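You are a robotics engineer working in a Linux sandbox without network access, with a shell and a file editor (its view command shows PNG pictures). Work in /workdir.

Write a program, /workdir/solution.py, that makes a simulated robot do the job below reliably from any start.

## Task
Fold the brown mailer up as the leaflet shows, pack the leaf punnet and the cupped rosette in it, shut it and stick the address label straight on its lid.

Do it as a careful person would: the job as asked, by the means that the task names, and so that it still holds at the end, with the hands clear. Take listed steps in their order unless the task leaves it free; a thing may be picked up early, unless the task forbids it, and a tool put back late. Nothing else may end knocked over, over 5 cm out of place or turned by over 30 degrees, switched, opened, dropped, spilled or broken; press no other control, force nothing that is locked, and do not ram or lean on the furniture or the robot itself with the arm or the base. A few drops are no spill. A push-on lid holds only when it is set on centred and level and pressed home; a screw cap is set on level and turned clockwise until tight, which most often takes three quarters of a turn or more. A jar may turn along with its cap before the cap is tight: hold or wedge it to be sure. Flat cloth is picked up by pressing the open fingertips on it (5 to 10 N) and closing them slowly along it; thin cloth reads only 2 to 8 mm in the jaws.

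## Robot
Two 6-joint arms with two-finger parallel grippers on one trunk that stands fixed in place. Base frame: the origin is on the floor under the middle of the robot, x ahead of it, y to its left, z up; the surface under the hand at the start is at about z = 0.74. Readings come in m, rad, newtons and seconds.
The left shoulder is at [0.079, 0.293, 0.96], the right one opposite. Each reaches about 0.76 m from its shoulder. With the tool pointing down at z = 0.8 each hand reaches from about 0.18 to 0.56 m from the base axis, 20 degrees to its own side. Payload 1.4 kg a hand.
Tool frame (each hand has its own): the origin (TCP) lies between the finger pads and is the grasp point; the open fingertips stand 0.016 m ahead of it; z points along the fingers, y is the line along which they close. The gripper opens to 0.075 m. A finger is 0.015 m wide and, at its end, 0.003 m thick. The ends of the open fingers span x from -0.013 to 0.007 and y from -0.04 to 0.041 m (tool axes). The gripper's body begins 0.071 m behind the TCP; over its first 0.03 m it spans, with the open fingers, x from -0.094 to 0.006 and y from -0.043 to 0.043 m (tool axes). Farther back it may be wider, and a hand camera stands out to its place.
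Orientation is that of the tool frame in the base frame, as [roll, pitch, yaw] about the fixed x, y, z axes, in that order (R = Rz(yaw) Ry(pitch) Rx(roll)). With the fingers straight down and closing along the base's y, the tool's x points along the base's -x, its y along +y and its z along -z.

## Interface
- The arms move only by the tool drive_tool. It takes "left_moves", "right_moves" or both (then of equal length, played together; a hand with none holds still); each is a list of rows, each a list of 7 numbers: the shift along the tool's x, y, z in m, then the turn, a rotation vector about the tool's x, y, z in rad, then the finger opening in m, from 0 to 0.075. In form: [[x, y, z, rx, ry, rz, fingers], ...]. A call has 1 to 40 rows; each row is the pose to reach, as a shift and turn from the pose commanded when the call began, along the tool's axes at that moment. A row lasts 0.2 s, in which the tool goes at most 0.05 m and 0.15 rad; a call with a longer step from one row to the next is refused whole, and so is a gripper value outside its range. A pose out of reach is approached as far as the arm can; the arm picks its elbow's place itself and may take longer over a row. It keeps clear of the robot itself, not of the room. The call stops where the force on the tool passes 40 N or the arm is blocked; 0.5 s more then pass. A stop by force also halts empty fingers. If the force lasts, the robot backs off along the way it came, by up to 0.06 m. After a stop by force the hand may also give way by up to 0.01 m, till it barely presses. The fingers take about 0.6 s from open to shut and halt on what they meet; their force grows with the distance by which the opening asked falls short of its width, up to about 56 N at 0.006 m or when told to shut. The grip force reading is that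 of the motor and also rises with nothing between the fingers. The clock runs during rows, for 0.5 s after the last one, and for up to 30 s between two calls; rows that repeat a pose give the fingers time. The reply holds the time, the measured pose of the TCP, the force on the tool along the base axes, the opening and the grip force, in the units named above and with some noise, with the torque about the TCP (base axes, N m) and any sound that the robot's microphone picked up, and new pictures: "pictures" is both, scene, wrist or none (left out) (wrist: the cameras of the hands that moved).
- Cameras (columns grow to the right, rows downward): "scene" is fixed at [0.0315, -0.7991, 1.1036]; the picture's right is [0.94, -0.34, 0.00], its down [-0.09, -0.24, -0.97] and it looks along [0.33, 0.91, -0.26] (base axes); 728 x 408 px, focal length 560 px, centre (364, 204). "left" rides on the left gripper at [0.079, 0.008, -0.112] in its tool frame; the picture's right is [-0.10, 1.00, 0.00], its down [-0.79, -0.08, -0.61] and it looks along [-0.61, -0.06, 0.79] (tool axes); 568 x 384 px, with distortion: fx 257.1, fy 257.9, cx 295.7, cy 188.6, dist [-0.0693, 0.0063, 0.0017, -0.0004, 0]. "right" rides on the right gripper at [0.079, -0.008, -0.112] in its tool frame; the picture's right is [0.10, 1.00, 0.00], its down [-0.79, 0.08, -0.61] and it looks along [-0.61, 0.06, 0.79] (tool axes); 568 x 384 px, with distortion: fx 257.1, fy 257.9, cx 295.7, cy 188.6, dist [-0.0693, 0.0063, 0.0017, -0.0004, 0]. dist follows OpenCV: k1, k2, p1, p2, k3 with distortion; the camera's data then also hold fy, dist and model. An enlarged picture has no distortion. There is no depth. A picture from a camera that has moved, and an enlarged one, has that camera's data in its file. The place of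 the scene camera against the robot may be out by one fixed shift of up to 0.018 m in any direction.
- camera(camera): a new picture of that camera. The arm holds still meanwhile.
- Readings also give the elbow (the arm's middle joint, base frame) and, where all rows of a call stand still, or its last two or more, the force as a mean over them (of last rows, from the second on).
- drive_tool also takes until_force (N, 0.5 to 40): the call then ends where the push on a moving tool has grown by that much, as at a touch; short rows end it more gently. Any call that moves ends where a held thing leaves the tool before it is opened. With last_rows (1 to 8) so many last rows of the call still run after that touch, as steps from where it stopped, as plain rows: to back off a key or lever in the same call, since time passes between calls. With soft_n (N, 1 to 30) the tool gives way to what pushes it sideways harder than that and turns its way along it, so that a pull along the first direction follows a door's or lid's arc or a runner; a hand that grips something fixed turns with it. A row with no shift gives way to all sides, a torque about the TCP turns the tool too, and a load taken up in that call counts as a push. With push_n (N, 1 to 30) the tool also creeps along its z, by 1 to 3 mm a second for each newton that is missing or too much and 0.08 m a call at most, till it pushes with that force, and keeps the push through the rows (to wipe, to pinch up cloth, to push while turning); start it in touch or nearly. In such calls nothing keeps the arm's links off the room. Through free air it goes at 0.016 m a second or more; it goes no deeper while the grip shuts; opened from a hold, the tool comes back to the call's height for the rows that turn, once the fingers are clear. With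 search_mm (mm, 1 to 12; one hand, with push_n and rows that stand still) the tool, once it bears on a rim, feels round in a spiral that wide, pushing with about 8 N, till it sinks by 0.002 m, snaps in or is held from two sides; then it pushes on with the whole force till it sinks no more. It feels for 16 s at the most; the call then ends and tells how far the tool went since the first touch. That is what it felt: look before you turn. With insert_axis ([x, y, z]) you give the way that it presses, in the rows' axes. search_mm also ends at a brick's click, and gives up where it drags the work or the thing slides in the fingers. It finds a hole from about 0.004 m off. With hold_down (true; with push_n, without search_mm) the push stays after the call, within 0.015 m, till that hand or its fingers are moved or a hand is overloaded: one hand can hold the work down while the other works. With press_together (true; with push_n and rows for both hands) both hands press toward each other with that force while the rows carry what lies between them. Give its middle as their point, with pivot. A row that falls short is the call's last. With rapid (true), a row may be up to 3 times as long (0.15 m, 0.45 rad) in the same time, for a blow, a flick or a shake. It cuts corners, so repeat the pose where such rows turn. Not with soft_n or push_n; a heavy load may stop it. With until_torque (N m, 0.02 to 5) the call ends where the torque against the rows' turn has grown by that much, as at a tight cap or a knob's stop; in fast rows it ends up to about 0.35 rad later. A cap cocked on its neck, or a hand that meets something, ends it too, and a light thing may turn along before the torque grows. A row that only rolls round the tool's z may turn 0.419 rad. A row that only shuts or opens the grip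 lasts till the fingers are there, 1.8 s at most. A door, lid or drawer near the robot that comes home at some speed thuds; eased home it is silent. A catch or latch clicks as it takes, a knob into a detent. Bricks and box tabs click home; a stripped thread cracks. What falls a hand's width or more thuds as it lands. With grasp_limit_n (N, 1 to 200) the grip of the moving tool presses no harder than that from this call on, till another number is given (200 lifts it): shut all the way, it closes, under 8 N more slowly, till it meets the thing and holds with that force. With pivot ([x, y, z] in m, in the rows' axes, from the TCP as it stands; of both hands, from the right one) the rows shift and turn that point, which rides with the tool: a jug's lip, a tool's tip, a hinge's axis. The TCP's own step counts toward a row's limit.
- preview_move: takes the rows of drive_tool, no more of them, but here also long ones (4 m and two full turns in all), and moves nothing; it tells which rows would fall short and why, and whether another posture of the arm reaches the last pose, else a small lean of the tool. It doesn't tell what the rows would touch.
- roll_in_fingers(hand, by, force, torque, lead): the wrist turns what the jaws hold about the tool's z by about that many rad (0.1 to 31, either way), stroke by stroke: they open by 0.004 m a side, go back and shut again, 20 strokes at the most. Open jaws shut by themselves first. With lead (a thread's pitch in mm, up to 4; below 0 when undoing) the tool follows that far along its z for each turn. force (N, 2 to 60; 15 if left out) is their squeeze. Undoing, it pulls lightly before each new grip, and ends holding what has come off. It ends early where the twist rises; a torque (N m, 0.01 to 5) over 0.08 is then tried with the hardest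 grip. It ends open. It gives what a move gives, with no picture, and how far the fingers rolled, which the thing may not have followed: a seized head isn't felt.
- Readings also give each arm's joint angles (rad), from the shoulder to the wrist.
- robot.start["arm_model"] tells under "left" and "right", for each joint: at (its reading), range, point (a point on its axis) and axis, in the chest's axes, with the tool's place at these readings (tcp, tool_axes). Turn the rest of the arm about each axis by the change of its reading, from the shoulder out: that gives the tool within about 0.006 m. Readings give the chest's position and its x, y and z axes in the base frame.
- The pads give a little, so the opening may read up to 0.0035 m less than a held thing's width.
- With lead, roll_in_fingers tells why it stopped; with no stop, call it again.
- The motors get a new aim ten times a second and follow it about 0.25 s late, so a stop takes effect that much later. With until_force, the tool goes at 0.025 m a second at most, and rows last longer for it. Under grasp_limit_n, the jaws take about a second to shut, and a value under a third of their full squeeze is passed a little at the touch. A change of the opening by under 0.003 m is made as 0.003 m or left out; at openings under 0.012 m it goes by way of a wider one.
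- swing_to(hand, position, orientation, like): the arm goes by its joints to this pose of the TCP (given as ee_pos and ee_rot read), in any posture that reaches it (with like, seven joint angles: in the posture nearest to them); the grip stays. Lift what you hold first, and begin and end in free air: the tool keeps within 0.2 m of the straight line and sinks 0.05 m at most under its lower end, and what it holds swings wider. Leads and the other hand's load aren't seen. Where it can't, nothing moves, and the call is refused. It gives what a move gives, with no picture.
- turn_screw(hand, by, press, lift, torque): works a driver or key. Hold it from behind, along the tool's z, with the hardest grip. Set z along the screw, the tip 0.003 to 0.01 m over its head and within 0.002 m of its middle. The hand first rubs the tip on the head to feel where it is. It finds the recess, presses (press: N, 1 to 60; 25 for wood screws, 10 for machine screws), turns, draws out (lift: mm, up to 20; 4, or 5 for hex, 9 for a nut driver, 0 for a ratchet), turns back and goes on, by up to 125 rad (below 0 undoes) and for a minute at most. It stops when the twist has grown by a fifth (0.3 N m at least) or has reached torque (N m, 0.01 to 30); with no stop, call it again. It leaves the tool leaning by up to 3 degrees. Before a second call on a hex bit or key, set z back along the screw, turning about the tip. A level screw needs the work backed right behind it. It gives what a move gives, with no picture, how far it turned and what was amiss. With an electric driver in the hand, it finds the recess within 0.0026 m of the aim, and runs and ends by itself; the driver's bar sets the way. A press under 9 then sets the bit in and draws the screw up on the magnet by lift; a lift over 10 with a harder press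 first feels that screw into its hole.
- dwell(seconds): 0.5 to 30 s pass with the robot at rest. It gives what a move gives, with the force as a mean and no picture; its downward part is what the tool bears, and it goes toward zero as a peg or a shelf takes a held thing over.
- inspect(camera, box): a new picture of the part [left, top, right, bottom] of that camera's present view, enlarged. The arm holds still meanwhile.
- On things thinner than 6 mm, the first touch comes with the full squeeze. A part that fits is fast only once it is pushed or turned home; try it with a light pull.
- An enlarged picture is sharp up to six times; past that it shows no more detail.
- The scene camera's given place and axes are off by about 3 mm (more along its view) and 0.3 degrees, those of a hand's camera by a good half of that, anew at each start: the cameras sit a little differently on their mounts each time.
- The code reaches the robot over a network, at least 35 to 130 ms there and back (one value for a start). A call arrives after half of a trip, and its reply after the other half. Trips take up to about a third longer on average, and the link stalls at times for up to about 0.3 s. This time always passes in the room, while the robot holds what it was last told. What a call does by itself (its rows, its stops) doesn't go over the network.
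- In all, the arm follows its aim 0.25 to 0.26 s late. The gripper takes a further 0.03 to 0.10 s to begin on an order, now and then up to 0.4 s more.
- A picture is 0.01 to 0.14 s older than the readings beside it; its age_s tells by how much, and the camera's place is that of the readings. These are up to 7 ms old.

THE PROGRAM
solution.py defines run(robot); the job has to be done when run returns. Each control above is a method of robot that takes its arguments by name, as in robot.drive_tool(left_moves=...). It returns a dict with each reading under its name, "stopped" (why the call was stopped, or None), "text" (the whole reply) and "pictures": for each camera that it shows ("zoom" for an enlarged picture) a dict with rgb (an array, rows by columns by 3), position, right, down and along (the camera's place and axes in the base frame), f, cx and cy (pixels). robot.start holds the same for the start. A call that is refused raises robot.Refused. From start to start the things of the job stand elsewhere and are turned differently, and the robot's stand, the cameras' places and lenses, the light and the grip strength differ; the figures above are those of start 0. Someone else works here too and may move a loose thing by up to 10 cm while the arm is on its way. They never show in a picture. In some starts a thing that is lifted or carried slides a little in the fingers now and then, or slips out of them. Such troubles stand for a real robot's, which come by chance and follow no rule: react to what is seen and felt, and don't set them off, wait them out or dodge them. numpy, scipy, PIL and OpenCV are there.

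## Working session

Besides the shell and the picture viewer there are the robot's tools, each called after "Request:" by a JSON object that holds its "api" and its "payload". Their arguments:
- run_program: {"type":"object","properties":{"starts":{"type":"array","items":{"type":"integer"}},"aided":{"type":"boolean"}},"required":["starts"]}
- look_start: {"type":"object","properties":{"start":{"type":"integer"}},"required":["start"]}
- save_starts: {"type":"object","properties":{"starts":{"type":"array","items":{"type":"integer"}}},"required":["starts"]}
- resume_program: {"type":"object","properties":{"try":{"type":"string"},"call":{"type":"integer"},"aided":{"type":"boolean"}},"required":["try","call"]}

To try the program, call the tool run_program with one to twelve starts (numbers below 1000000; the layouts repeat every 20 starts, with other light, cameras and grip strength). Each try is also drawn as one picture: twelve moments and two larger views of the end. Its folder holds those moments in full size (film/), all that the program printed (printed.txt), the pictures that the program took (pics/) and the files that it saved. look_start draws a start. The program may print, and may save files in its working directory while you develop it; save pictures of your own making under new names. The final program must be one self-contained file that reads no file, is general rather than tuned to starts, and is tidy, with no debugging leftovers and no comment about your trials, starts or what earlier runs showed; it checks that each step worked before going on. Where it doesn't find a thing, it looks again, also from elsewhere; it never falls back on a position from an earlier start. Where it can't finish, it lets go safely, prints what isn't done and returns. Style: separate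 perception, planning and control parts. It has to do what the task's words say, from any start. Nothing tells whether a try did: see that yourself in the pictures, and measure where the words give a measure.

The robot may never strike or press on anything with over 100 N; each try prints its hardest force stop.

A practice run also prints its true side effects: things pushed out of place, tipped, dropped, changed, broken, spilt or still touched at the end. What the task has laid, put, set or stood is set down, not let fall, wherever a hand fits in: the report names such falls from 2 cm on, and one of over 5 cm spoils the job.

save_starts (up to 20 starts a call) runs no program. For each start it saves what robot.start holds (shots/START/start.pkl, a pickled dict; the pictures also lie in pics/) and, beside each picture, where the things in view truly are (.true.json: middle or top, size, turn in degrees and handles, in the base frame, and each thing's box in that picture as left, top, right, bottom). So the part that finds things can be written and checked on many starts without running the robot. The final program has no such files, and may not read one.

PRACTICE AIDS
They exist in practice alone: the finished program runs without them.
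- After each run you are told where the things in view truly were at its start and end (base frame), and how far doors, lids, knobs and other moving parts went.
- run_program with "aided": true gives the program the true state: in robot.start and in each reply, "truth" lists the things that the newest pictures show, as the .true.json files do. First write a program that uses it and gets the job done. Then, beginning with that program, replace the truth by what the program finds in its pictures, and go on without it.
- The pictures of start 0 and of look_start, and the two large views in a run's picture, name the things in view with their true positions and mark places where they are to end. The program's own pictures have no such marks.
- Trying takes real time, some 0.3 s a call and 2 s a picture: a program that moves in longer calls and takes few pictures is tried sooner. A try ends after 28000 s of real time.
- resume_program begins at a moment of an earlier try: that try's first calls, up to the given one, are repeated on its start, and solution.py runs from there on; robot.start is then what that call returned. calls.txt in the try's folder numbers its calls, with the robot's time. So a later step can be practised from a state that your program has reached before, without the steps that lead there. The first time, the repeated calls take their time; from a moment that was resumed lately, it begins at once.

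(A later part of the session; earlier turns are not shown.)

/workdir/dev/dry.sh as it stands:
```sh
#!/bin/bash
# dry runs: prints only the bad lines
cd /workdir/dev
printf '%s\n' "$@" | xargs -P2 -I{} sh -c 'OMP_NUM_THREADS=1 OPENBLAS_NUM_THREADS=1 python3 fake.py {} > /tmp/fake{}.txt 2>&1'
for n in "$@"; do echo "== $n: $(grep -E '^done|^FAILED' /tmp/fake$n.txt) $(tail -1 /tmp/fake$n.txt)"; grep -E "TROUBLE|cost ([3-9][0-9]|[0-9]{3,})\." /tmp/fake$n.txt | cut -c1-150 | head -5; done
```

```bash
cd /workdir/dev; (./dry.sh 5 7 12 14 16 18 > /tmp/dry.txt 2>&1 &); cd /workdir; cat src/k_hands.py src/l_eye.py
```

```text
# ======================================================================
# Control: moves and strokes in the scene
# ======================================================================

NO_ARM = np.array([[0, 0, 0, 0.001]])


class Hands:
    """Plans moves that keep clear of the scene, and carries them out."""

    def __init__(self, rig, scene):
        self.rig, self.scene = rig, scene

    def judge(self, hand, other_arm=None, without=()):
        other_arm = self.rig[OTHER[hand]].balls() if other_arm is None else other_arm
        return Judge(self.rig[hand], self.scene.things(without), other_arm)

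    def room(self, hand, opening):
        blocks = {"table": TABLE} | TRUNK | self.scene.things() | self.scene.mailer.boxes()
        return Room(hand, blocks, self.rig[OTHER[hand]].balls(), opening)

    def go(self, hand, T, opening=None, settle=True, room=0.015):
        """Go to a pose through free air. The jaws shut before they leave, or open once they have room."""
        arm = self.rig[hand]
        opening = arm.opening if opening is None else opening
        if opening < arm.opening - 0.003:
            self.rig.grip(hand, opening, rows=3)
        space = self.room(hand, max(opening, arm.width))
        way = space.way(inverse(hand, arm.goal), inverse(hand, T), room)
        rows = self.rig.eased(hand, self.rig.swing(hand, [forward(hand, q) for q in way]))
        gaps = [min(space.gaps(inverse(hand, row)).min(), 0.008) for row in rows]
        if not self.rig.play({hand: rows}, {hand: [arm.opening] * np.argmax(gaps) + [opening]}, {hand: np.zeros(3)}):
            raise Trouble(f"the {hand} arm was stopped on its way")
        arm.learn()
        if settle:
            self.rig.settle(hand, 0.0015, 2)
            arm.learn()
            arm.bias = np.zeros(6)

    def park(self, hand, opening=None):
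        s = SIDE[hand]
        T = tip_pose(rot_z(s * 0.5) @ DOWN, [0.31, -s * 0.37, 1.02])
        if opening is not None or not np.allclose(T, self.rig[hand].goal):
            self.go(hand, T, opening, settle=False)

    def plan(self, hand, keys, other_arm=None, without=(), onward=False):
        """A stroke through the keys; `onward`, it starts as the hand now stands."""
        arm = self.rig[hand]
        if onward:
            mailer = self.scene.mailer
            here = Key(mailer, "base", apply(inv(mailer.pose) @ arm.goal, keys[0].tool) / MM, arm.push @ mailer.pose[:3, :3],
                       arm.opening / MM)
            here.tool, here.ways, here.reached = keys[0].tool, arm.goal[None, :3, :3], True
            keys = [here, *keys]
        return Stroke(self.judge(hand, other_arm, without), keys)

    def follow(self, stroke, approach=True, braced=False, parts=slice(None)):
        """Carry out a stroke; `braced`, the other hand pushes back as hard as this one does sideways."""
        hand, other = stroke.hand, OTHER[stroke.hand]
        if stroke.cost > 100:
            raise Trouble(f"the {hand} hand has no room for its next stroke")
        if approach:
            self.go(hand, stroke.rows[0][0], stroke.rows[0][1].opening)
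        for rows in stroke.parts()[parts]:
            poses, keys = zip(*rows)
            pushes, last = np.array([key.force() for key in keys]), keys[-1]
            self.play({hand: poses} | ({other: [self.rig[other].goal]} if braced else {}),
                      {hand: [key.opening for key in keys]}, {hand: pushes, other: pushes * [-1, -1, 0]})
            self.scene.mailer = last.mailer
            if last.settle:
                self.rig.settle(hand)
            if last.insist:
                self.insist(hand)
            if last.wait:
                self.rig.dwell(last.wait)

    def do(self, hand, keys, onward=False, **options):
        self.follow(self.plan(hand, keys, onward=onward), not onward, **options)

    def play(self, *rows, **options):
        if not self.rig.play(*rows, **options):
            raise Trouble("a move was stopped: " + str(self.rig.reply["stopped"]))

    def insist(self, hand):
        """Push harder, against the other hand, till the stroke has got where it was meant to."""
        arm, other = self.rig[hand], self.rig[OTHER[hand]]
        way = unit(arm.push * [1, 1, 0])
        for _ in range(8):
            short = (other.lag() - arm.lag()) @ way
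            if short < 0.005:
                return
            push = arm.push + way * min(1.2, 0.3 + 50 * short)
            self.play({h: [self.rig[h].goal] * 4 for h in HANDS}, None, {hand: push, other.hand: push * [-1, -1, 0]})
        raise Trouble(f"the {hand} finger does not get on")

    def move(self, hand, *poses, speed=0.04, push=None, **options):
        """Take the fingertips straight through the poses."""
        rows = self.rig.eased(hand, self.rig.line(hand, poses, speed))
        self.play({hand: rows}, None, None if push is None else {hand: push}, **options)

    def press(self, hand, force):
        """Change gradually to a downward push of that force."""
        arm = self.rig[hand]
        self.play({hand: [arm.goal] * 5}, None, {hand: arm.push + np.outer([0.25, 0.5, 0.75, 1], -force * Z - arm.push)})

    def lift(self, hand, height):
        """Ease off and rise."""
        arm = self.rig[hand]
        rows = [arm.goal] * 3 + self.rig.line(hand, [shift(height * Z) @ arm.goal], 0.06)
        self.play({hand: rows}, None, {hand: np.outer([0.6, 0.3, 0], arm.push)})

    def let_go(self, hand):
        """Ease off, open the jaws and draw them back along the fingers."""
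        arm = self.rig[hand]
        with contextlib.suppress(Trouble):
            self.press(hand, 0)
        self.rig.grip(hand, max(arm.opening, arm.width + 0.006, 0.027), grasp_limit_n=200)
        start, room = arm.goal, self.judge(hand, without=EVERYTHING)
        ends = [start @ shift(-back * Z) for back in (0.075, 0.05, 0.03)]
        ends = [T for T in ends if room.cost(T[None], arm.opening, {})[0] < 12 + room.cost(start[None], arm.opening, {})[0]]
        for T in ends[:1] + [shift(0.05 * Z) @ start]:
            with contextlib.suppress(Trouble):
                return self.move(hand, T, speed=0.06)

    def carry(self, hand, panel, goal, down=0):
        """Move with a held panel till the mailer is in the goal's state."""
        arm, start = self.rig[hand], self.scene.mailer
        grasp = inv(start.poses()[panel]) @ shift(arm.lag() * [1, 1, 0]) @ arm.goal
        self.move(hand, *(start.toward(goal, t).poses()[panel] @ grasp for t in np.arange(1, 9) / 8), speed=0.06, push=-down * Z)
        self.scene.mailer = goal

    def transport(self, hand, site, height=0.012):
        """Lift the mailer a little by its front wall, and set it down at the site."""
        mailer = self.scene.mailer
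        self.lift(hand, height)
        self.scene.mailer = mailer.placed(shift(height * Z) @ mailer.site())
        self.carry(hand, "front", mailer.placed(shift(height * Z) @ site))
        self.rig.settle(hand, 0.002, 3)
        self.move(hand, shift(-height * Z) @ self.rig[hand].goal)
        self.rig[hand].bias = np.zeros(6)
        self.scene.mailer = mailer.placed(site)

    def make_way(self, stroke):
        """Park the other hand if it is near the stroke."""
        other = OTHER[stroke.hand]
        if gap_between(stroke.swept(), self.rig[other].balls()) < 0.07:
            self.park(other)

    def drag(self, goal, force=13):
        """Press the blank with a fingertip of each hand and slide it to the goal."""
        start = self.scene.mailer.site()
        holds = drag_holds(self.scene.mailer, goal, {hand: self.judge(hand, NO_ARM) for hand in HANDS})
        above = {hand: shift(0.03 * Z) @ start @ holds[hand] for hand in HANDS}
        if gap_between(arm_balls("left", inverse("left", above["left"]), 0), self.rig["right"].balls()) < 0.05:
            self.park("right")
        for hand in HANDS:
            self.go(hand, above[hand], 0.0)
        self.play({h: self.rig.eased(h, self.rig.line(h, [shift(1.5 * MM * Z) @ start @ holds[h]], 0.04)) for h in HANDS})
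        self.play({h: [start @ holds[h]] * 3 for h in HANDS}, None, {h: np.outer([0.4, 0.8, 1], -force * Z) for h in HANDS})
        ways = {h: apply(goal @ holds[h], TIP) - apply(start @ holds[h], TIP) for h in HANDS}
        count = int(max(map(np.linalg.norm, ways.values())) / 0.008) + 3
        stages = [blend(start, goal, min(k / count, 1), np.zeros(3)) for k in range(1, count + 3)]
        self.play({h: [stage @ holds[h] for stage in stages] for h in HANDS}, None,
                  {h: force * (0.42 * ways[h] / (np.linalg.norm(ways[h]) + 0.002) - Z) for h in HANDS})
        for _ in range(2):
            self.play({h: [self.rig[h].goal] * 3 for h in HANDS}, None,
                      {h: self.rig[h].push - np.clip(100 * self.rig[h].lag(), -1.5, 1.5) * [1, 1, 0] for h in HANDS})
        self.scene.mailer = self.scene.mailer.placed(goal)
        ends = {h: shift(self.rig[h].lag() * [1, 1, 0]) @ self.rig[h].goal for h in HANDS}
        self.play({h: [shift(z * MM * Z) @ ends[h] for z in (0, 0, 0, 4, 12, 30, 50, 60)] for h in HANDS}, None,
                  {h: np.outer([1, 0.5, 0], -force * Z) for h in HANDS})


# ======================================================================
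# Perception: where to look, and keeping the scene up to date
# ======================================================================

VIEW_WAYS = orientation_grid(40, 16, 52 * DEG)
OUTER_SPOTS = [(0.42, 0.32), (0.33, 0.25), (0.5, 0.2), (0.35, 0.45), (0.4, 0.0)]
USUAL_SIDE = {"rosette": "left", "punnet": "left", "label": "right"}


class Eye:
    def __init__(self, hands):
        self.hands, self.rig, self.scene = hands, hands.rig, hands.scene
        self.sightings, self.blanks = [], []

    def viewpoints(self, hand, target, distances, above_centre=0.36):
        """Poses of a hand whose camera looks at the target past the fingers, and what each costs."""
        sight = unit([0, -above_centre, 1])
        poses = np.concatenate([tip_pose(VIEW_WAYS, target, apply(self.rig.mounts[hand], sight * d)) for d in distances])
        judge = self.hands.judge(hand, self.rig[OTHER[hand]].balls() + [0, 0, 0, 0.025])
        return poses, judge.cost(poses, self.rig[hand].width, self.scene.mailer.boxes())

    def aim(self, hand, points, distance, bearing=Z):
        """Bring a hand's camera to where it sees the points, from above or from the side of the bearing."""
        points = np.reshape(points, (-1, 3))[::1 + np.size(points) // 90]
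        target, arm = (points.min(0) + points.max(0)) / 2, self.rig[hand]
        poses, cost = self.viewpoints(hand, target, [distance, 1.2 * distance])
        cameras, lens = poses @ self.rig.mounts[hand], self.rig.lenses[hand]
        away = cameras[:, :3, 3] - target
        cost += 30 * (1 - away @ unit(bearing) / np.linalg.norm(away, axis=1)) + 0.5 * np.abs(inverse(hand, poses) - arm.joints).max(1)
        own = moved_balls(inv(self.rig.mounts[hand]), np.vstack([hand_balls(hand, arm.width), RAIL_BALLS]))
        for k in np.argsort(cost)[:150]:
            local = apply(inv(cameras[k]), points)
            hidden = (behind_balls(cameras[k, None, :3, 3], points, self.rig[OTHER[hand]].balls())[0] | ~lens.sees(local)
                      | behind_balls(np.zeros((1, 3)), local, own[own[:, 2] > own[:, 3]])[0])
            cost[k] -= 14 * (1 - hidden.mean())
        if cost.min() > 40:
            raise Trouble(f"the {hand} hand finds no place to look from")
        self.hands.go(hand, poses[cost.argmin()], settle=False)

    def look_down_at(self, hand, target, distance, bearing=Z):
        self.aim(hand, target, distance, bearing)
        return self.rig.look(hand)

    def sight_blank(self, picture):
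        """Find the flat blank in a hand's picture, and refit the calibration and the blank's place to it."""
        fit = fit_blank(picture, self.scene.mailer.pose, 3.2 * DEG)
        if not fit.good:
            fit = max((fit_blank(picture, guess, 0) for guess in search_blank(picture)), key=lambda f: f.matched)
        if not fit.good:
            return False
        seen = picture.pose @ fit.pose
        for blanks in [self.blanks] * bool(self.blanks) + [self.blanks + [seen]]:
            sightings = self.sightings + [Sighting(picture, fit, len(blanks) - 1)]
            calibrations, blanks, misfits = calibrate(sightings, blanks)
            if misfits.max() < 12:
                break
        self.sightings, self.blanks = sightings, list(blanks)
        self.scene.mailer = Mailer(blanks[-1])
        for hand in HANDS:
            self.rig[hand].recalibrate(calibrations[hand])
        return True

    def calibrate_arm(self, hand, count=9):
        """Look at the blank from postures that differ as much as they can."""
        targets = [[0.33, -SIDE[hand] * y, TABLE_TOP] for y in (0.02, -0.08, 0.12)]
        if not any(self.sight_blank(self.look_down_at(hand, target, 0.33)) for target in targets):
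            raise Trouble("the flat mailer was not found")
        tried = [self.rig[hand].joints]
        while sum(s.picture.hand == hand for s in self.sightings) < count:
            if len(tried) > 2 * count:
                raise Trouble(f"the {hand} arm could not be calibrated")
            poses, cost = self.viewpoints(hand, apply(self.scene.mailer.pose, [0, 0.03, 0]), [0.25, 0.3], 0.25)
            joints = inverse(hand, poses)
            novelty = np.linalg.norm((joints[:, None] - tried) * [2, 2, 2, 1.5, 1.5, 0.7], axis=2).min(1)
            self.hands.go(hand, poses[np.argmax(np.minimum(novelty, 0.6 * len(tried)) - 0.3 * cost)], settle=False)
            tried.append(self.rig[hand].joints)
            self.sight_blank(self.rig.look(hand))

    def zoom(self, name, points):
        """A picture of a camera, enlarged to show the points."""
        camera = self.rig.camera(name)
        size = np.array([camera.width, camera.height])
        at = np.clip(camera.project(points), 0, size)
        half = size * np.clip(((at.max(0) - at.min(0) + 16) / size).max(), 0.17, 1) / 2
        middle = np.clip((at.max(0) + at.min(0)) / 2, half, size - half)
        return self.rig.look(name, [*(middle - half), *(middle + half)])

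    def place_scene_camera(self):
        blank = self.scene.mailer.pose
        for _ in range(2):
            picture = self.zoom("scene", apply(blank, OUTLINE))
            fit = fit_blank(picture, blank, 1.6 * DEG)
            if fit.good:
                self.rig.lenses["scene"].pose = picture.pose @ place_camera(Sighting(picture, fit, 0), blank)

    def survey(self):
        """Calibrate the arms and the fixed camera on the flat blank, and find the things round it."""
        for hand in HANDS:
            self.hands.park(hand, OPEN)
        for hand in HANDS:
            self.calibrate_arm(hand)
            self.hands.park(hand)
        self.place_scene_camera()
        self.find_leaflet()
        for name in USUAL_SIDE:
            self.find(name)
        self.find_board()
        self.scene.unexplored.remove("table top")

    def find_board(self):
        """Find the board that the goods stand on."""
        middle = level_pose(*np.mean([self.scene.places[name][:2, 3] for name in GOODS], axis=0), BOARD_TOP, 0)
        picture = self.look_down_at(self.free_hand(middle), middle[:3, 3], 0.33)
        self.scene.places["board"] = LOOKS["board"].search([picture], middle, (0.06, 0.06), np.pi)[0]

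    def find_leaflet(self):
        """Find where the leaflet stands; till then the arms keep off the whole far side of the table."""
        pictures = [self.rig.look("scene")]
        for hand in HANDS:
            s = SIDE[hand]
            pictures.append(self.look_down_at(hand, [0.6, -s * 0.05, 0.76], 0.45, [-1, -s * 0.4, 1]))
            self.hands.park(hand)
        T, rating = LOOKS["leaflet"].search(pictures, level_pose(0.68, 0, TABLE_TOP, -np.pi / 2), (0.35, 0.2), 50 * DEG)
        if rating > 0.3:
            self.scene.places["leaflet"] = T
            self.scene.unexplored.remove("far side")

    def find(self, name):
        """Look for a thing where it was last seen, and then all over the table; tell the hand that is nearest to it."""
        usual = USUAL_SIDE[name]
        spots = [(x, -SIDE[hand] * y) for hand in (usual, OTHER[usual]) for x, y in OUTER_SPOTS]
        last = self.scene.places.get(name)
        if last is not None and self.look_closely(name, last, 0.03):
            return nearest_hand(self.scene.places[name])
        for x, y in ([] if last is None else [last[:2, 3]]) + spots:
            frame = level_pose(x, y, FEEDER_TOP if name == "label" else BOARD_TOP, -np.pi / 2)
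            picture = self.look_down_at(self.free_hand(frame), frame[:3, 3], 0.33)
            guess, _ = LOOKS[name].search([picture], frame, (0.27, 0.22), np.pi)
            if self.look_closely(name, guess, 0.012):
                return nearest_hand(self.scene.places[name])
        raise Trouble(f"the {name} was not found")

    def free_hand(self, T):
        """The hand nearest to a pose, with the other one out of its way."""
        hand = nearest_hand(T)
        if np.linalg.norm((self.rig[OTHER[hand]].tip() - T[:3, 3])[:2]) < 0.3:
            self.hands.park(OTHER[hand])
        return hand

    def look_closely(self, name, guess, reach):
        """Whether the thing lies within reach of the guess; if so, its place is noted."""
        look, hand = LOOKS[name], self.free_hand(guess)
        if name in GOODS:
            guess = level_pose(*guess[:2, 3], self.scene.level_at(guess), yaw_of(guess))
        corners = apply(guess, (min(look.radius, 0.075) + reach) * np.c_[(*grid((-1, 1), (-1, 1)), np.zeros(4))])
        self.aim(hand, corners, 0.22)
        T, rating = look.search([self.zoom(hand, corners)], guess, (reach, reach), np.pi)
        if rating > 0.25:
            self.scene.places[name] = T
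        return rating > 0.25

    def track(self, hand, spreads, reach=0.016, others=()):
        """Measure where the mailer is and how it is folded.

        `spreads` tells by how many degrees some creases may be out, and `others` are states that it may be in instead.
        """
        expected, s = self.scene.mailer.placed(self.scene.mailer.site()), SIDE[hand]
        points = borders(expected)[0]
        watched = points[borders_of(["base", "front", "back", *spreads])]
        pictures = []
        for bearing in ((0.35 * s, -0.25, 1), (s, -0.3, 1), (0, -0.8, 1), (-0.2 * s, 0.2, 1)):
            with contextlib.suppress(Trouble):
                self.aim(hand, watched, 0.28, expected.site()[:3, :3] @ bearing)
            pictures += [self.zoom(camera, points) for camera in ([hand] if pictures else [hand, "scene"])]
            tracker = best_fit(pictures, [expected, *others], spreads, self.scene.things(), reach)
            if tracker.sure():
                break
        if tracker.support() < 0.3:
            raise Trouble("the mailer is not where it was expected")
        self.scene.mailer = tracker.mailer


def nearest_hand(T):
    return "left" if T[1, 3] > 0 else "right"
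```

```bash
cd /workdir; cat src/f_ctl.py src/h_goods.py src/j_label.py src/d_things.py
```

```text
# ======================================================================
# Control
# ======================================================================

OPEN = 0.075
STIFFNESS = np.array([80.0, 80.0, 80.0, 10.0, 10.0, 10.0])
FRICTION = np.array([0.38, 0.18, 0.39, 0.78, 0.78, 0.75]) * DEG
FRICTION_PER_TORQUE = np.array([0.0, 0.14, 0.12, 0.0, 0.0, 0.0]) * DEG
HABIT_SPREAD = np.r_[np.full(6, 0.25), np.full(6, 0.03), 0.07]


class Arm:
    """What is known of one arm, and the commands that make up for its friction."""

    def __init__(self, hand, reply):
        self.hand = hand
        self.calibration = Calibration(hand)
        self.commanded = read_pose(reply, hand)
        self.joints = inverse(hand, self.commanded)
        self.aim = self.joints.copy()
        self.sense = np.zeros(6)
        self.bias = np.zeros(6)
        self.push = np.zeros(3)
        self.habits, self.habit_slopes, self.lessons = np.zeros(13), np.zeros((6, 13)), []
        self.opening = self.width = reply[hand + "_grip_width"]
        self.goal = self.tool()

    def tool(self):
        """The true pose of the TCP."""
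        return self.calibration.tool(self.joints, self.sense, self.load(self.joints, self.push))

    def load(self, q, push):
        """The torque that bends each joint."""
        return gravity_torque(self.hand, q) - push @ jacobian(self.hand, q)[:3]

    def tip(self):
        return apply(self.tool(), TIP)

    def balls(self):
        return arm_balls(self.hand, inverse(self.hand, self.tool()), self.width)

    def recalibrate(self, calibration):
        self.calibration = calibration
        self.goal = calibration.tool(self.aim, 0)

    def lag(self):
        """How far the fingertips have stayed from where they were sent."""
        return self.tip() - apply(self.goal, TIP)

    def margin(self, T):
        """How far the joints' readings would be from their limits at a pose."""
        q = self.calibration.joints(T)
        return joint_margin(q - self.calibration.error(q, 0))

    def command_for(self, T, push):
        """The pose to command next so that the TCP truly goes to T and the fingertips push with that force."""
        q0 = self.calibration.joints(T)
        if joint_margin(q0) < -0.15:
            raise Trouble(f"the {self.hand} arm cannot reach that pose")
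        aim = q0 - self.calibration.error(q0, 0)
        self.sense = np.clip(self.sense + (aim - self.aim) / 0.0015, -1, 1)
        self.aim, self.goal, self.push = aim, T, np.asarray(push, float)
        friction = FRICTION + FRICTION_PER_TORQUE * np.abs(self.load(q0, self.push))
        droop = gravity_torque(self.hand, q0) / STIFFNESS
        self.habit_slopes = np.c_[np.diag(self.sense * friction), np.diag(-droop), -droop] * HABIT_SPREAD
        q = aim + self.sense * (friction + self.calibration.values[6:12]) + self.habit_slopes @ self.habits + self.bias
        q += self.push @ jacobian(self.hand, q0)[:3] * (1 / STIFFNESS + self.calibration.sag)
        return forward(self.hand, np.clip(q, JOINT_LOW + 0.004, JOINT_HIGH - 0.004))

    def shortfall(self):
        """By how much each joint's reading falls short of its aim."""
        return self.aim + self.sense * self.calibration.values[6:12] - self.joints

    def learn(self):
        """At rest in free air: refit how much more friction and droop this arm has than is usual."""
        needed = self.shortfall() + self.habit_slopes @ self.habits + self.bias
        if np.abs(self.shortfall()).max() < 2.5 * DEG:
            self.lessons.append(np.c_[self.habit_slopes, needed] / (0.25 * DEG))
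            rows = np.vstack(self.lessons)
            self.habits = np.linalg.solve(rows[:, :-1].T @ rows[:, :-1] + np.eye(13), rows[:, :-1].T @ rows[:, -1])

    def trim(self, gain=1.0, limit=np.inf):
        """Lean the commands on by what the joints fell short."""
        short = self.shortfall()
        short[np.abs(short) < 0.0012] = 0
        back = (short * self.sense < 0) | (np.abs(self.sense) < 1)
        self.sense = np.where(back & (short != 0), np.sign(short), self.sense)
        self.bias = np.clip(self.bias + gain * np.where(back, 0, short), -limit, limit)

    def start_afresh(self):
        """Take the measured pose as the commanded one, as the robot does after a stop."""
        self.commanded, self.aim = forward(self.hand, self.joints), self.joints.copy()
        self.sense, self.bias, self.push = np.zeros(6), np.zeros(6), np.zeros(3)
        self.goal = self.tool()

    def update(self, reply):
        self.joints = inverse(self.hand, read_pose(reply, self.hand))
        self.width = reply[self.hand + "_grip_width"]
        self.force = np.array(reply[self.hand + "_contact_force"])


class Rig:
    """Moves the hands along true poses and takes pictures with true camera poses."""

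    def __init__(self, robot):
        self.robot = robot
        self.arms = {h: Arm(h, robot.start) for h in HANDS}
        self.reply = robot.start
        self.lenses = {name: Picture(data) for name, data in robot.start["pictures"].items()}
        self.mounts = {hand: inv(read_pose(robot.start, hand)) @ self.lenses[hand].pose for hand in HANDS}
        self.clicks = 0

    def __getitem__(self, hand):
        return self.arms[hand]

    def play(self, tracks, openings=None, pushes=None, carrying=False, **options):
        """Run one true pose a row for each hand in `tracks`; shorter tracks wait at their end."""
        count = max(len(track) for track in tracks.values())
        commands = {}
        for hand, track in tracks.items():
            arm = self.arms[hand]
            widths = (openings or {}).get(hand, arm.opening)
            widths = list(np.atleast_1d(widths))
            forces = list(np.atleast_2d((pushes or {}).get(hand, arm.push)))
            rows = zip(*((list(items) + [items[-1]] * count)[:count] for items in (track, forces, widths)))
            commands[hand] = [(arm.command_for(T, F), float(np.clip(w, 0, OPEN))) for T, F, w in rows]
        return self._drive(commands, carrying, options)

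    def _drive(self, commands, carrying, options):
        while any(commands.values()):
            commands, moves = self._within_row_limits(commands), {}
            for hand, rows in commands.items():
                arm = self.arms[hand]
                back = inv(arm.commanded)
                moves[hand + "_moves"] = [[*map(float, untwist(back @ T)), w] for T, w in rows[:40]]
                arm.commanded, arm.opening = rows[:40][-1]
            self._take(self.robot.drive_tool(**moves, **options))
            text, done = self.reply["text"], 40
            let_go = re.search(r"stopped in row (\d+).*left the tool", text)
            if let_go and not carrying:
                count = len(next(iter(commands.values())))
                done = min(int(let_go[1]), count - 1)
                for hand, arm in self.arms.items():
                    commands.setdefault(hand, [(arm.commanded, arm.opening)] * count)
                    arm.commanded = read_pose(self.reply, hand)
            elif self.reply["stopped"] or "short" in text:
                for hand in HANDS:
                    if self.reply["stopped"]:
                        self.arms[hand].start_afresh()
                    elif hand + " hand out of reach" in text:
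                        self._anchor(hand)
                return False
            commands = {hand: rows[done:] for hand, rows in commands.items()}
        return True

    def _anchor(self, hand):
        """After a row fell short the commanded pose is unknown: make it the measured one."""
        self.arms[hand].start_afresh()
        with contextlib.suppress(self.robot.Refused):
            self._take(self.robot.swing_to(hand=hand, position=self.reply[hand + "_ee_pos"], orientation=self.reply[hand + "_ee_rot"]))

    def _within_row_limits(self, commands):
        last = {h: self.arms[h].commanded for h in commands}
        split = {h: [] for h in commands}
        for rows in zip(*commands.values()):
            steps = [untwist(inv(last[h]) @ T) for h, (T, _) in zip(commands, rows)]
            parts = int(max(max(np.linalg.norm(s[:3]) / 0.047, np.linalg.norm(s[3:]) / 0.14) for s in steps)) + 1
            for h, (T, width) in zip(commands, rows):
                split[h] += [(blend(last[h], T, k / parts, np.zeros(3)), width) for k in range(1, parts + 1)]
                last[h] = T
        return split

    def _take(self, reply):
        self.reply = reply
        self.clicks += "heard: click" in reply["text"]
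        for arm in self.arms.values():
            arm.update(reply)

    def line(self, hand, poses, speed):
        """Rows that take the fingertips straight through the given poses, at `speed` in m/s."""
        rows, last = [], self.arms[hand].goal
        for T in poses:
            way = np.linalg.norm(apply(T, TIP) - apply(last, TIP))
            turn = np.linalg.norm(to_rotvec(last[:3, :3].T @ T[:3, :3]))
            count = int(max(way / (0.2 * speed), turn / min(0.11, 1.2 * speed))) + 1
            rows += [blend(last, T, k / count) for k in range(1, count + 1)]
            last = T
        return rows

    def swing(self, hand, poses):
        """Rows that go through the given poses evenly in the joints."""
        rows, last = [], inverse(hand, self.arms[hand].goal)
        for T in poses:
            q = inverse(hand, T)
            count = int(np.abs(q - last).max() / 0.08) + 1
            rows += [forward(hand, last + (q - last) * k / count) for k in range(1, count + 1)]
            last = q
        return rows

    def eased(self, hand, rows):
        """The same rows with a gentle end."""
        before = rows[-2] if len(rows) > 1 else self.arms[hand].goal
        return rows[:-1] + [blend(before, rows[-1], t) for t in (0.6, 0.9, 1.0, 1.0)]

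    def settle(self, hand, tolerance=0.0008, tries=4, limit=0.03):
        """Trim the commands till the fingertips are where they were sent."""
        arm = self.arms[hand]
        for _ in range(tries):
            if np.linalg.norm(arm.lag()) < tolerance:
                return True
            arm.trim(limit=limit)
            self.play({hand: [arm.goal] * 2})
        return np.linalg.norm(arm.lag()) < tolerance

    def grip(self, hand, opening, rows=4, **options):
        return self.play({hand: [self.arms[hand].goal] * rows}, {hand: opening}, **options)

    def dwell(self, seconds):
        self._take(self.robot.dwell(seconds=seconds))

    def look(self, camera, box=None):
        """A new picture, enlarged if a box is given, with the true pose of its camera."""
        if box is None:
            picture = Picture(self.robot.camera(camera=camera)["pictures"][camera])
        else:
            picture = Picture(self.robot.inspect(camera=camera, box=[int(b) for b in box])["pictures"]["zoom"])
        picture.hand = camera if camera in HANDS else None
        if picture.hand:
            arm = self.arms[camera]
            picture.joints, picture.sense, picture.load = arm.joints, arm.sense, arm.load(arm.joints, arm.push)
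            picture.mount = inv(forward(camera, arm.joints)) @ picture.pose
        picture.pose = self.camera(camera).pose
        picture.hide(self.body())
        return picture

    def body(self):
        """The balls that hide things from the cameras."""
        return np.vstack([ARM_FEET, *(np.vstack([arm.balls(), moved_balls(arm.tool(), RAIL_BALLS)])
                                      for arm in self.arms.values())])

    def camera(self, name):
        """A camera's lens, at the pose that it now has."""
        camera = copy.copy(self.lenses[name])
        if name in HANDS:
            camera.pose = self.arms[name].tool() @ self.arms[name].calibration.mount_error @ self.mounts[name]
        return camera


# ======================================================================
# Planning: the goods
# ======================================================================

class Good:
    """A thing to pack. It stands on the origin of its frame, and the jaws take it across its y axis (mm, N, degrees).

    It is set down with a slight tilt, which keeps the thick part of the outer finger off the side wall.
    """

    def __init__(self, size, symmetry, squeeze, place, tilt, grip, lean):
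        self.size, self.squeeze = np.array(size) * MM, squeeze
        low_edge = self.size[1] / 2 * abs(np.sin(tilt * DEG))
        self.place = pose(rot_y(tilt * DEG) @ rot_z(np.pi / 2), [*np.array(place) * MM, CARD / 2 + low_edge])
        self.grip = tip_pose(rot_y(-lean * DEG) @ DOWN, np.array(grip) * MM)
        self.turns = pose(rot_z(np.arange(symmetry) * 2 * np.pi / symmetry), np.zeros(3))

    def block(self, T):
        return T @ shift(Z * self.size[2] / 2), cuboid(*self.size)


GOODS = {"rosette": Good((48, 48, 23), 24, 3, (-35, 6), 12, (0, 0, 8), 34),
         "punnet": Good((85, 52, 17), 2, 4, (27, 1), -6, (-2, 0, 5), 30)}


def set_in(mailer, good, held):
    """The way of a good down into the box; `held` is its pose in the tool frame."""
    T = good.place @ inv(held)
    return [Key(mailer, "base", apply(T, TIP) / MM + (0, -back, up), opening=good.size[1] / MM, ways=T[:3, :3])
            for back, up in ((45, 90), (0, 78), (0, 8), (0, -1))]


# ======================================================================
# Planning: the label. Its frame has u to the right and v toward its heading, like the mailer's.
# ======================================================================

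LABEL_PINCH, LABEL_PLACE, LID_TOP = -23, 25, 63.5


def label_grips():
    """Poses of the TCP that pinch the label's overhanging end, in its frame; how it is then held; how awkward each is."""
    skew, lean, roll = grid(np.arange(-30, 31, 5), np.arange(35, 61, 5), (0, 180))

    def grips(leans):
        return tip_pose(rot_z(skew * DEG) @ rot_x(leans * DEG) @ rot_z(roll * DEG) @ DOWN, [0, LABEL_PINCH * MM, 0])

    return grips(lean), inv(grips(90)), (skew / 12) ** 2 + ((lean - 58) / 12) ** 2


def choose_label_grip(label, mailers, judge):
    """The best pose for taking the label and laying it on one of these mailers, how it is then held, and the cost."""
    grips, helds, cost = label_grips()
    cost = cost + sum(judge.cost(label @ grips @ shift(-back * Z), 0.04, {}) for back in (0, 0.05))
    cost += np.min([sum(judge.cost(np.concatenate([lay_label(mailer, held)[k].poses() for held in helds]), 0, {}) for k in (0, -1))
                    for mailer in mailers], axis=0)
    return label @ grips[cost.argmin()], helds[cost.argmin()], cost.min()


def lay_label(mailer, held):
    """Set the label's head on the lid and roll it down; `held` is its pose in the tool frame."""
    u, v, _ = apply(inv(held), TIP) / MM
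    free = LABEL_SIZE[1] / 2 / MM - v

    def key(slope, back, w, **options):
        return Key(mailer, "base", (LABEL_PLACE + u, v + free - back, LID_TOP + w), ways=rot_x(-slope * DEG) @ held[:3, :3].T, **options)

    slope = 33
    run, rise = free * np.cos(slope * DEG), free * np.sin(slope * DEG)
    return [key(slope, run, rise + 25), key(slope, run, rise + 7, settle=True), key(slope, run, rise - 1, rows=3, stop=True),
            key(slope, np.sqrt(free ** 2 - 18 ** 2), 18, rows=5), key(slope, free - 1, 6, rows=5, stop=True)]


def dab(mailer, u, v, force, ways=ANY_WAY):
    """Press a fingertip on a point of the label."""
    def key(w, push=0, **options):
        return Key(mailer, "base", (LABEL_PLACE + u, v, LID_TOP + w), (0, 0, -push), ways=ways, **options)

    return [key(12), key(1, rows=2), key(0, force, rows=2), key(0, force, rows=3), key(1, rows=2), key(12)]


# ======================================================================
# Perception: the other things, by their patterns of colour
# ======================================================================

def tint(rgb, blur):
    """Brightness and two hues on a log scale, so that differences do not depend on the light."""
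    mix = np.array([[0.2, 0.25, 0.15], [1.3, -1.3, 0], [0.4, 0.4, -0.8]], np.float32)
    return np.log(cv2.GaussianBlur(rgb.astype(np.float32), (0, 0), blur) + 12) @ mix.T


class Look:
    """How a thing looks: patches (u, v, width, length, colour) on a ground, in mm; one without a length is a disc.

    At each scale, coarse to fine, it is told by pairs of nearby points whose colours differ.
    """

    def __init__(self, ground, patches, scales, plane=np.eye(4)):
        self.scales, self.plane = np.array(scales) * MM, plane
        self.radius = max(np.hypot(abs(u) + width / 2, abs(v) + length / 2) for u, v, width, length, _ in patches) * MM
        cell = self.scales[-1] / 2
        steps = np.arange(-self.radius - 3 * self.scales[0], self.radius + 3 * self.scales[0], cell)
        us, vs = np.meshgrid(steps / MM, steps / MM)
        canvas = np.full(us.shape + (3,), ground)
        for u, v, width, length, colour in patches:
            inside = np.maximum(np.abs(us - u) / width, np.abs(vs - v) / length) if length else np.hypot(us - u, vs - v) / width
            canvas[inside < 0.5] = colour
        self.pairs = [self._pairs(tint(canvas, 0.6 * scale / cell), steps[0], cell, scale) for scale in self.scales]

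    def _pairs(self, painting, corner, cell, scale):
        u, v, turn = grid(*[np.arange(-self.radius, self.radius, scale / 2)] * 2, np.arange(8) * np.pi / 8)
        middles, halves = np.c_[u, v], scale * np.c_[np.cos(turn), np.sin(turn)]
        ends = np.stack([middles + halves, middles - halves])
        differences = np.subtract(*sample(painting, (ends - corner) / cell))
        strengths = np.linalg.norm(differences, axis=1)
        left, chosen = np.flatnonzero(strengths > 0.16), []
        while len(left):
            chosen.append(left[strengths[left].argmax()])
            left = left[np.linalg.norm(middles[left] - middles[chosen[-1]], axis=1) > 2.1 * scale]
        return apply(self.plane, np.pad(ends[:, chosen], ((0, 0), (0, 0), (0, 1)))), differences[chosen]

    def rate(self, pictures, poses, level):
        """How well the pictures show the thing at each pose, up to 1."""
        ends, wanted = self.pairs[level]
        size = np.linalg.norm(wanted, axis=1)
        total, count = 0, 0.3 * len(size)
        for picture in pictures:
            local = (inv(picture.pose) @ poses).astype(np.float32)
            distance = np.median(np.linalg.norm(local[:, :3, 3], axis=1))
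            image = tint(picture.rgb, max(0.5 * self.scales[level] * picture.focal[0] / distance, 0.5))
            points = [apply(local, end).astype(np.float32) for end in ends]
            found = sample(image, picture.pixels(points[0])) - sample(image, picture.pixels(points[1]))
            along = (found * wanted).sum(2) / size
            astray = np.sqrt(np.maximum((found ** 2).sum(2) - along ** 2, 0))
            seen = picture.sees((points[0] + points[1]) / 2)
            total += (np.tanh(1.5 * np.maximum(along - 0.7 * astray, -0.2 * size) / size) * seen).sum(1)
            count += seen.sum(1)
        return total / count

    def refine(self, pictures, poses):
        """The best pose near the given ones, and its rating."""
        last = len(self.scales) - 1
        for level, step in [*enumerate(self.scales / 2), (last, self.scales[-1] / 4), (last, self.scales[-1] / 10)]:
            u, v, turn = grid(*[np.arange(-2, 3) * step] * 3)
            tried = poses[:, None] @ level_pose(u, v, 0, turn / self.radius)
            ratings = self.rate(pictures, tried.reshape(-1, 4, 4), level).reshape(len(poses), -1)
            best = np.argsort(-ratings.max(1))[:1 + len(poses) // 3]
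            poses = tried[best, ratings[best].argmax(1)]
        return poses[0], ratings.max()

    def search(self, pictures, frame, reach, turn):
        """The best pose within (u, v) `reach` and the angle `turn` of a frame, and its rating."""
        step = 1.3 * self.scales[0]
        u, v, yaw = grid(*(np.linspace(-span, span, 2 * int(span / by) + 1) * (span >= by)
                           for span, by in ((reach[0], step), (reach[1], step), (turn, 1.5 * step / self.radius))))
        poses = frame @ level_pose(u, v, 0, yaw)
        ratings = np.concatenate([self.rate(pictures, part, 0) for part in np.array_split(poses, 1 + len(poses) // 20000)])
        return self.refine(pictures, poses[np.argsort(-ratings)[:24]])


WOOD, BOARD, KRAFT, WHITE = (118, 98, 75), (88, 64, 47), (190, 160, 118), (240, 242, 240)
LABEL_PATCHES = [(0, 0, 62, 72, WHITE), (0, 0, 50, 22, (208, 210, 208)), (0, -24, 42, 13, (150, 152, 152)),
                 (0, 26.5, 62, 19, (91, 152, 94)), (0, 26.5, 52, 7, (150, 190, 150))]
LEAVES = [(u, 0, 14, 38, colour) for u, colour in ((-28, (120, 160, 90)), (-9, (220, 155, 145)), (10, (140, 165, 175)),
                                                   (28, (135, 105, 130)))]
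LOOKS = {
    "leaflet": Look((125, 105, 85), [(0, 159, 430, 318, (205, 192, 168))], (24, 12, 6), pose(rot_x(np.pi / 2 - LEAFLET_LEAN), np.zeros(3))),
    "label": Look(WOOD, [(0, 50.5, 118, 109, (90, 94, 98)), *LABEL_PATCHES], (9, 4, 2, 1)),
    "loose label": Look(KRAFT, LABEL_PATCHES, (6, 3, 1.5, 1)),
    "board": Look(WOOD, [(0, 0, 130, 220, BOARD), (0, -50, 80, 48, (150, 135, 120)), (0, 50, 42, 0, (140, 100, 92))], (12, 6, 3)),
    "punnet": Look(BOARD, [(0, 0, 85, 52, (180, 135, 88)), (0, 0, 81, 48, (95, 72, 52)), *LEAVES], (7, 3.5, 1.6, 1),
                   shift(0.017 * Z)),
    "rosette": Look(BOARD, [(0, 0, 49, 0, (170, 165, 150)), (0, 0, 45.5, 0, (85, 76, 64)), (0, 0, 35, 0, (155, 95, 95))],
                    (6, 3, 1.5, 1), shift(0.019 * Z))}
```

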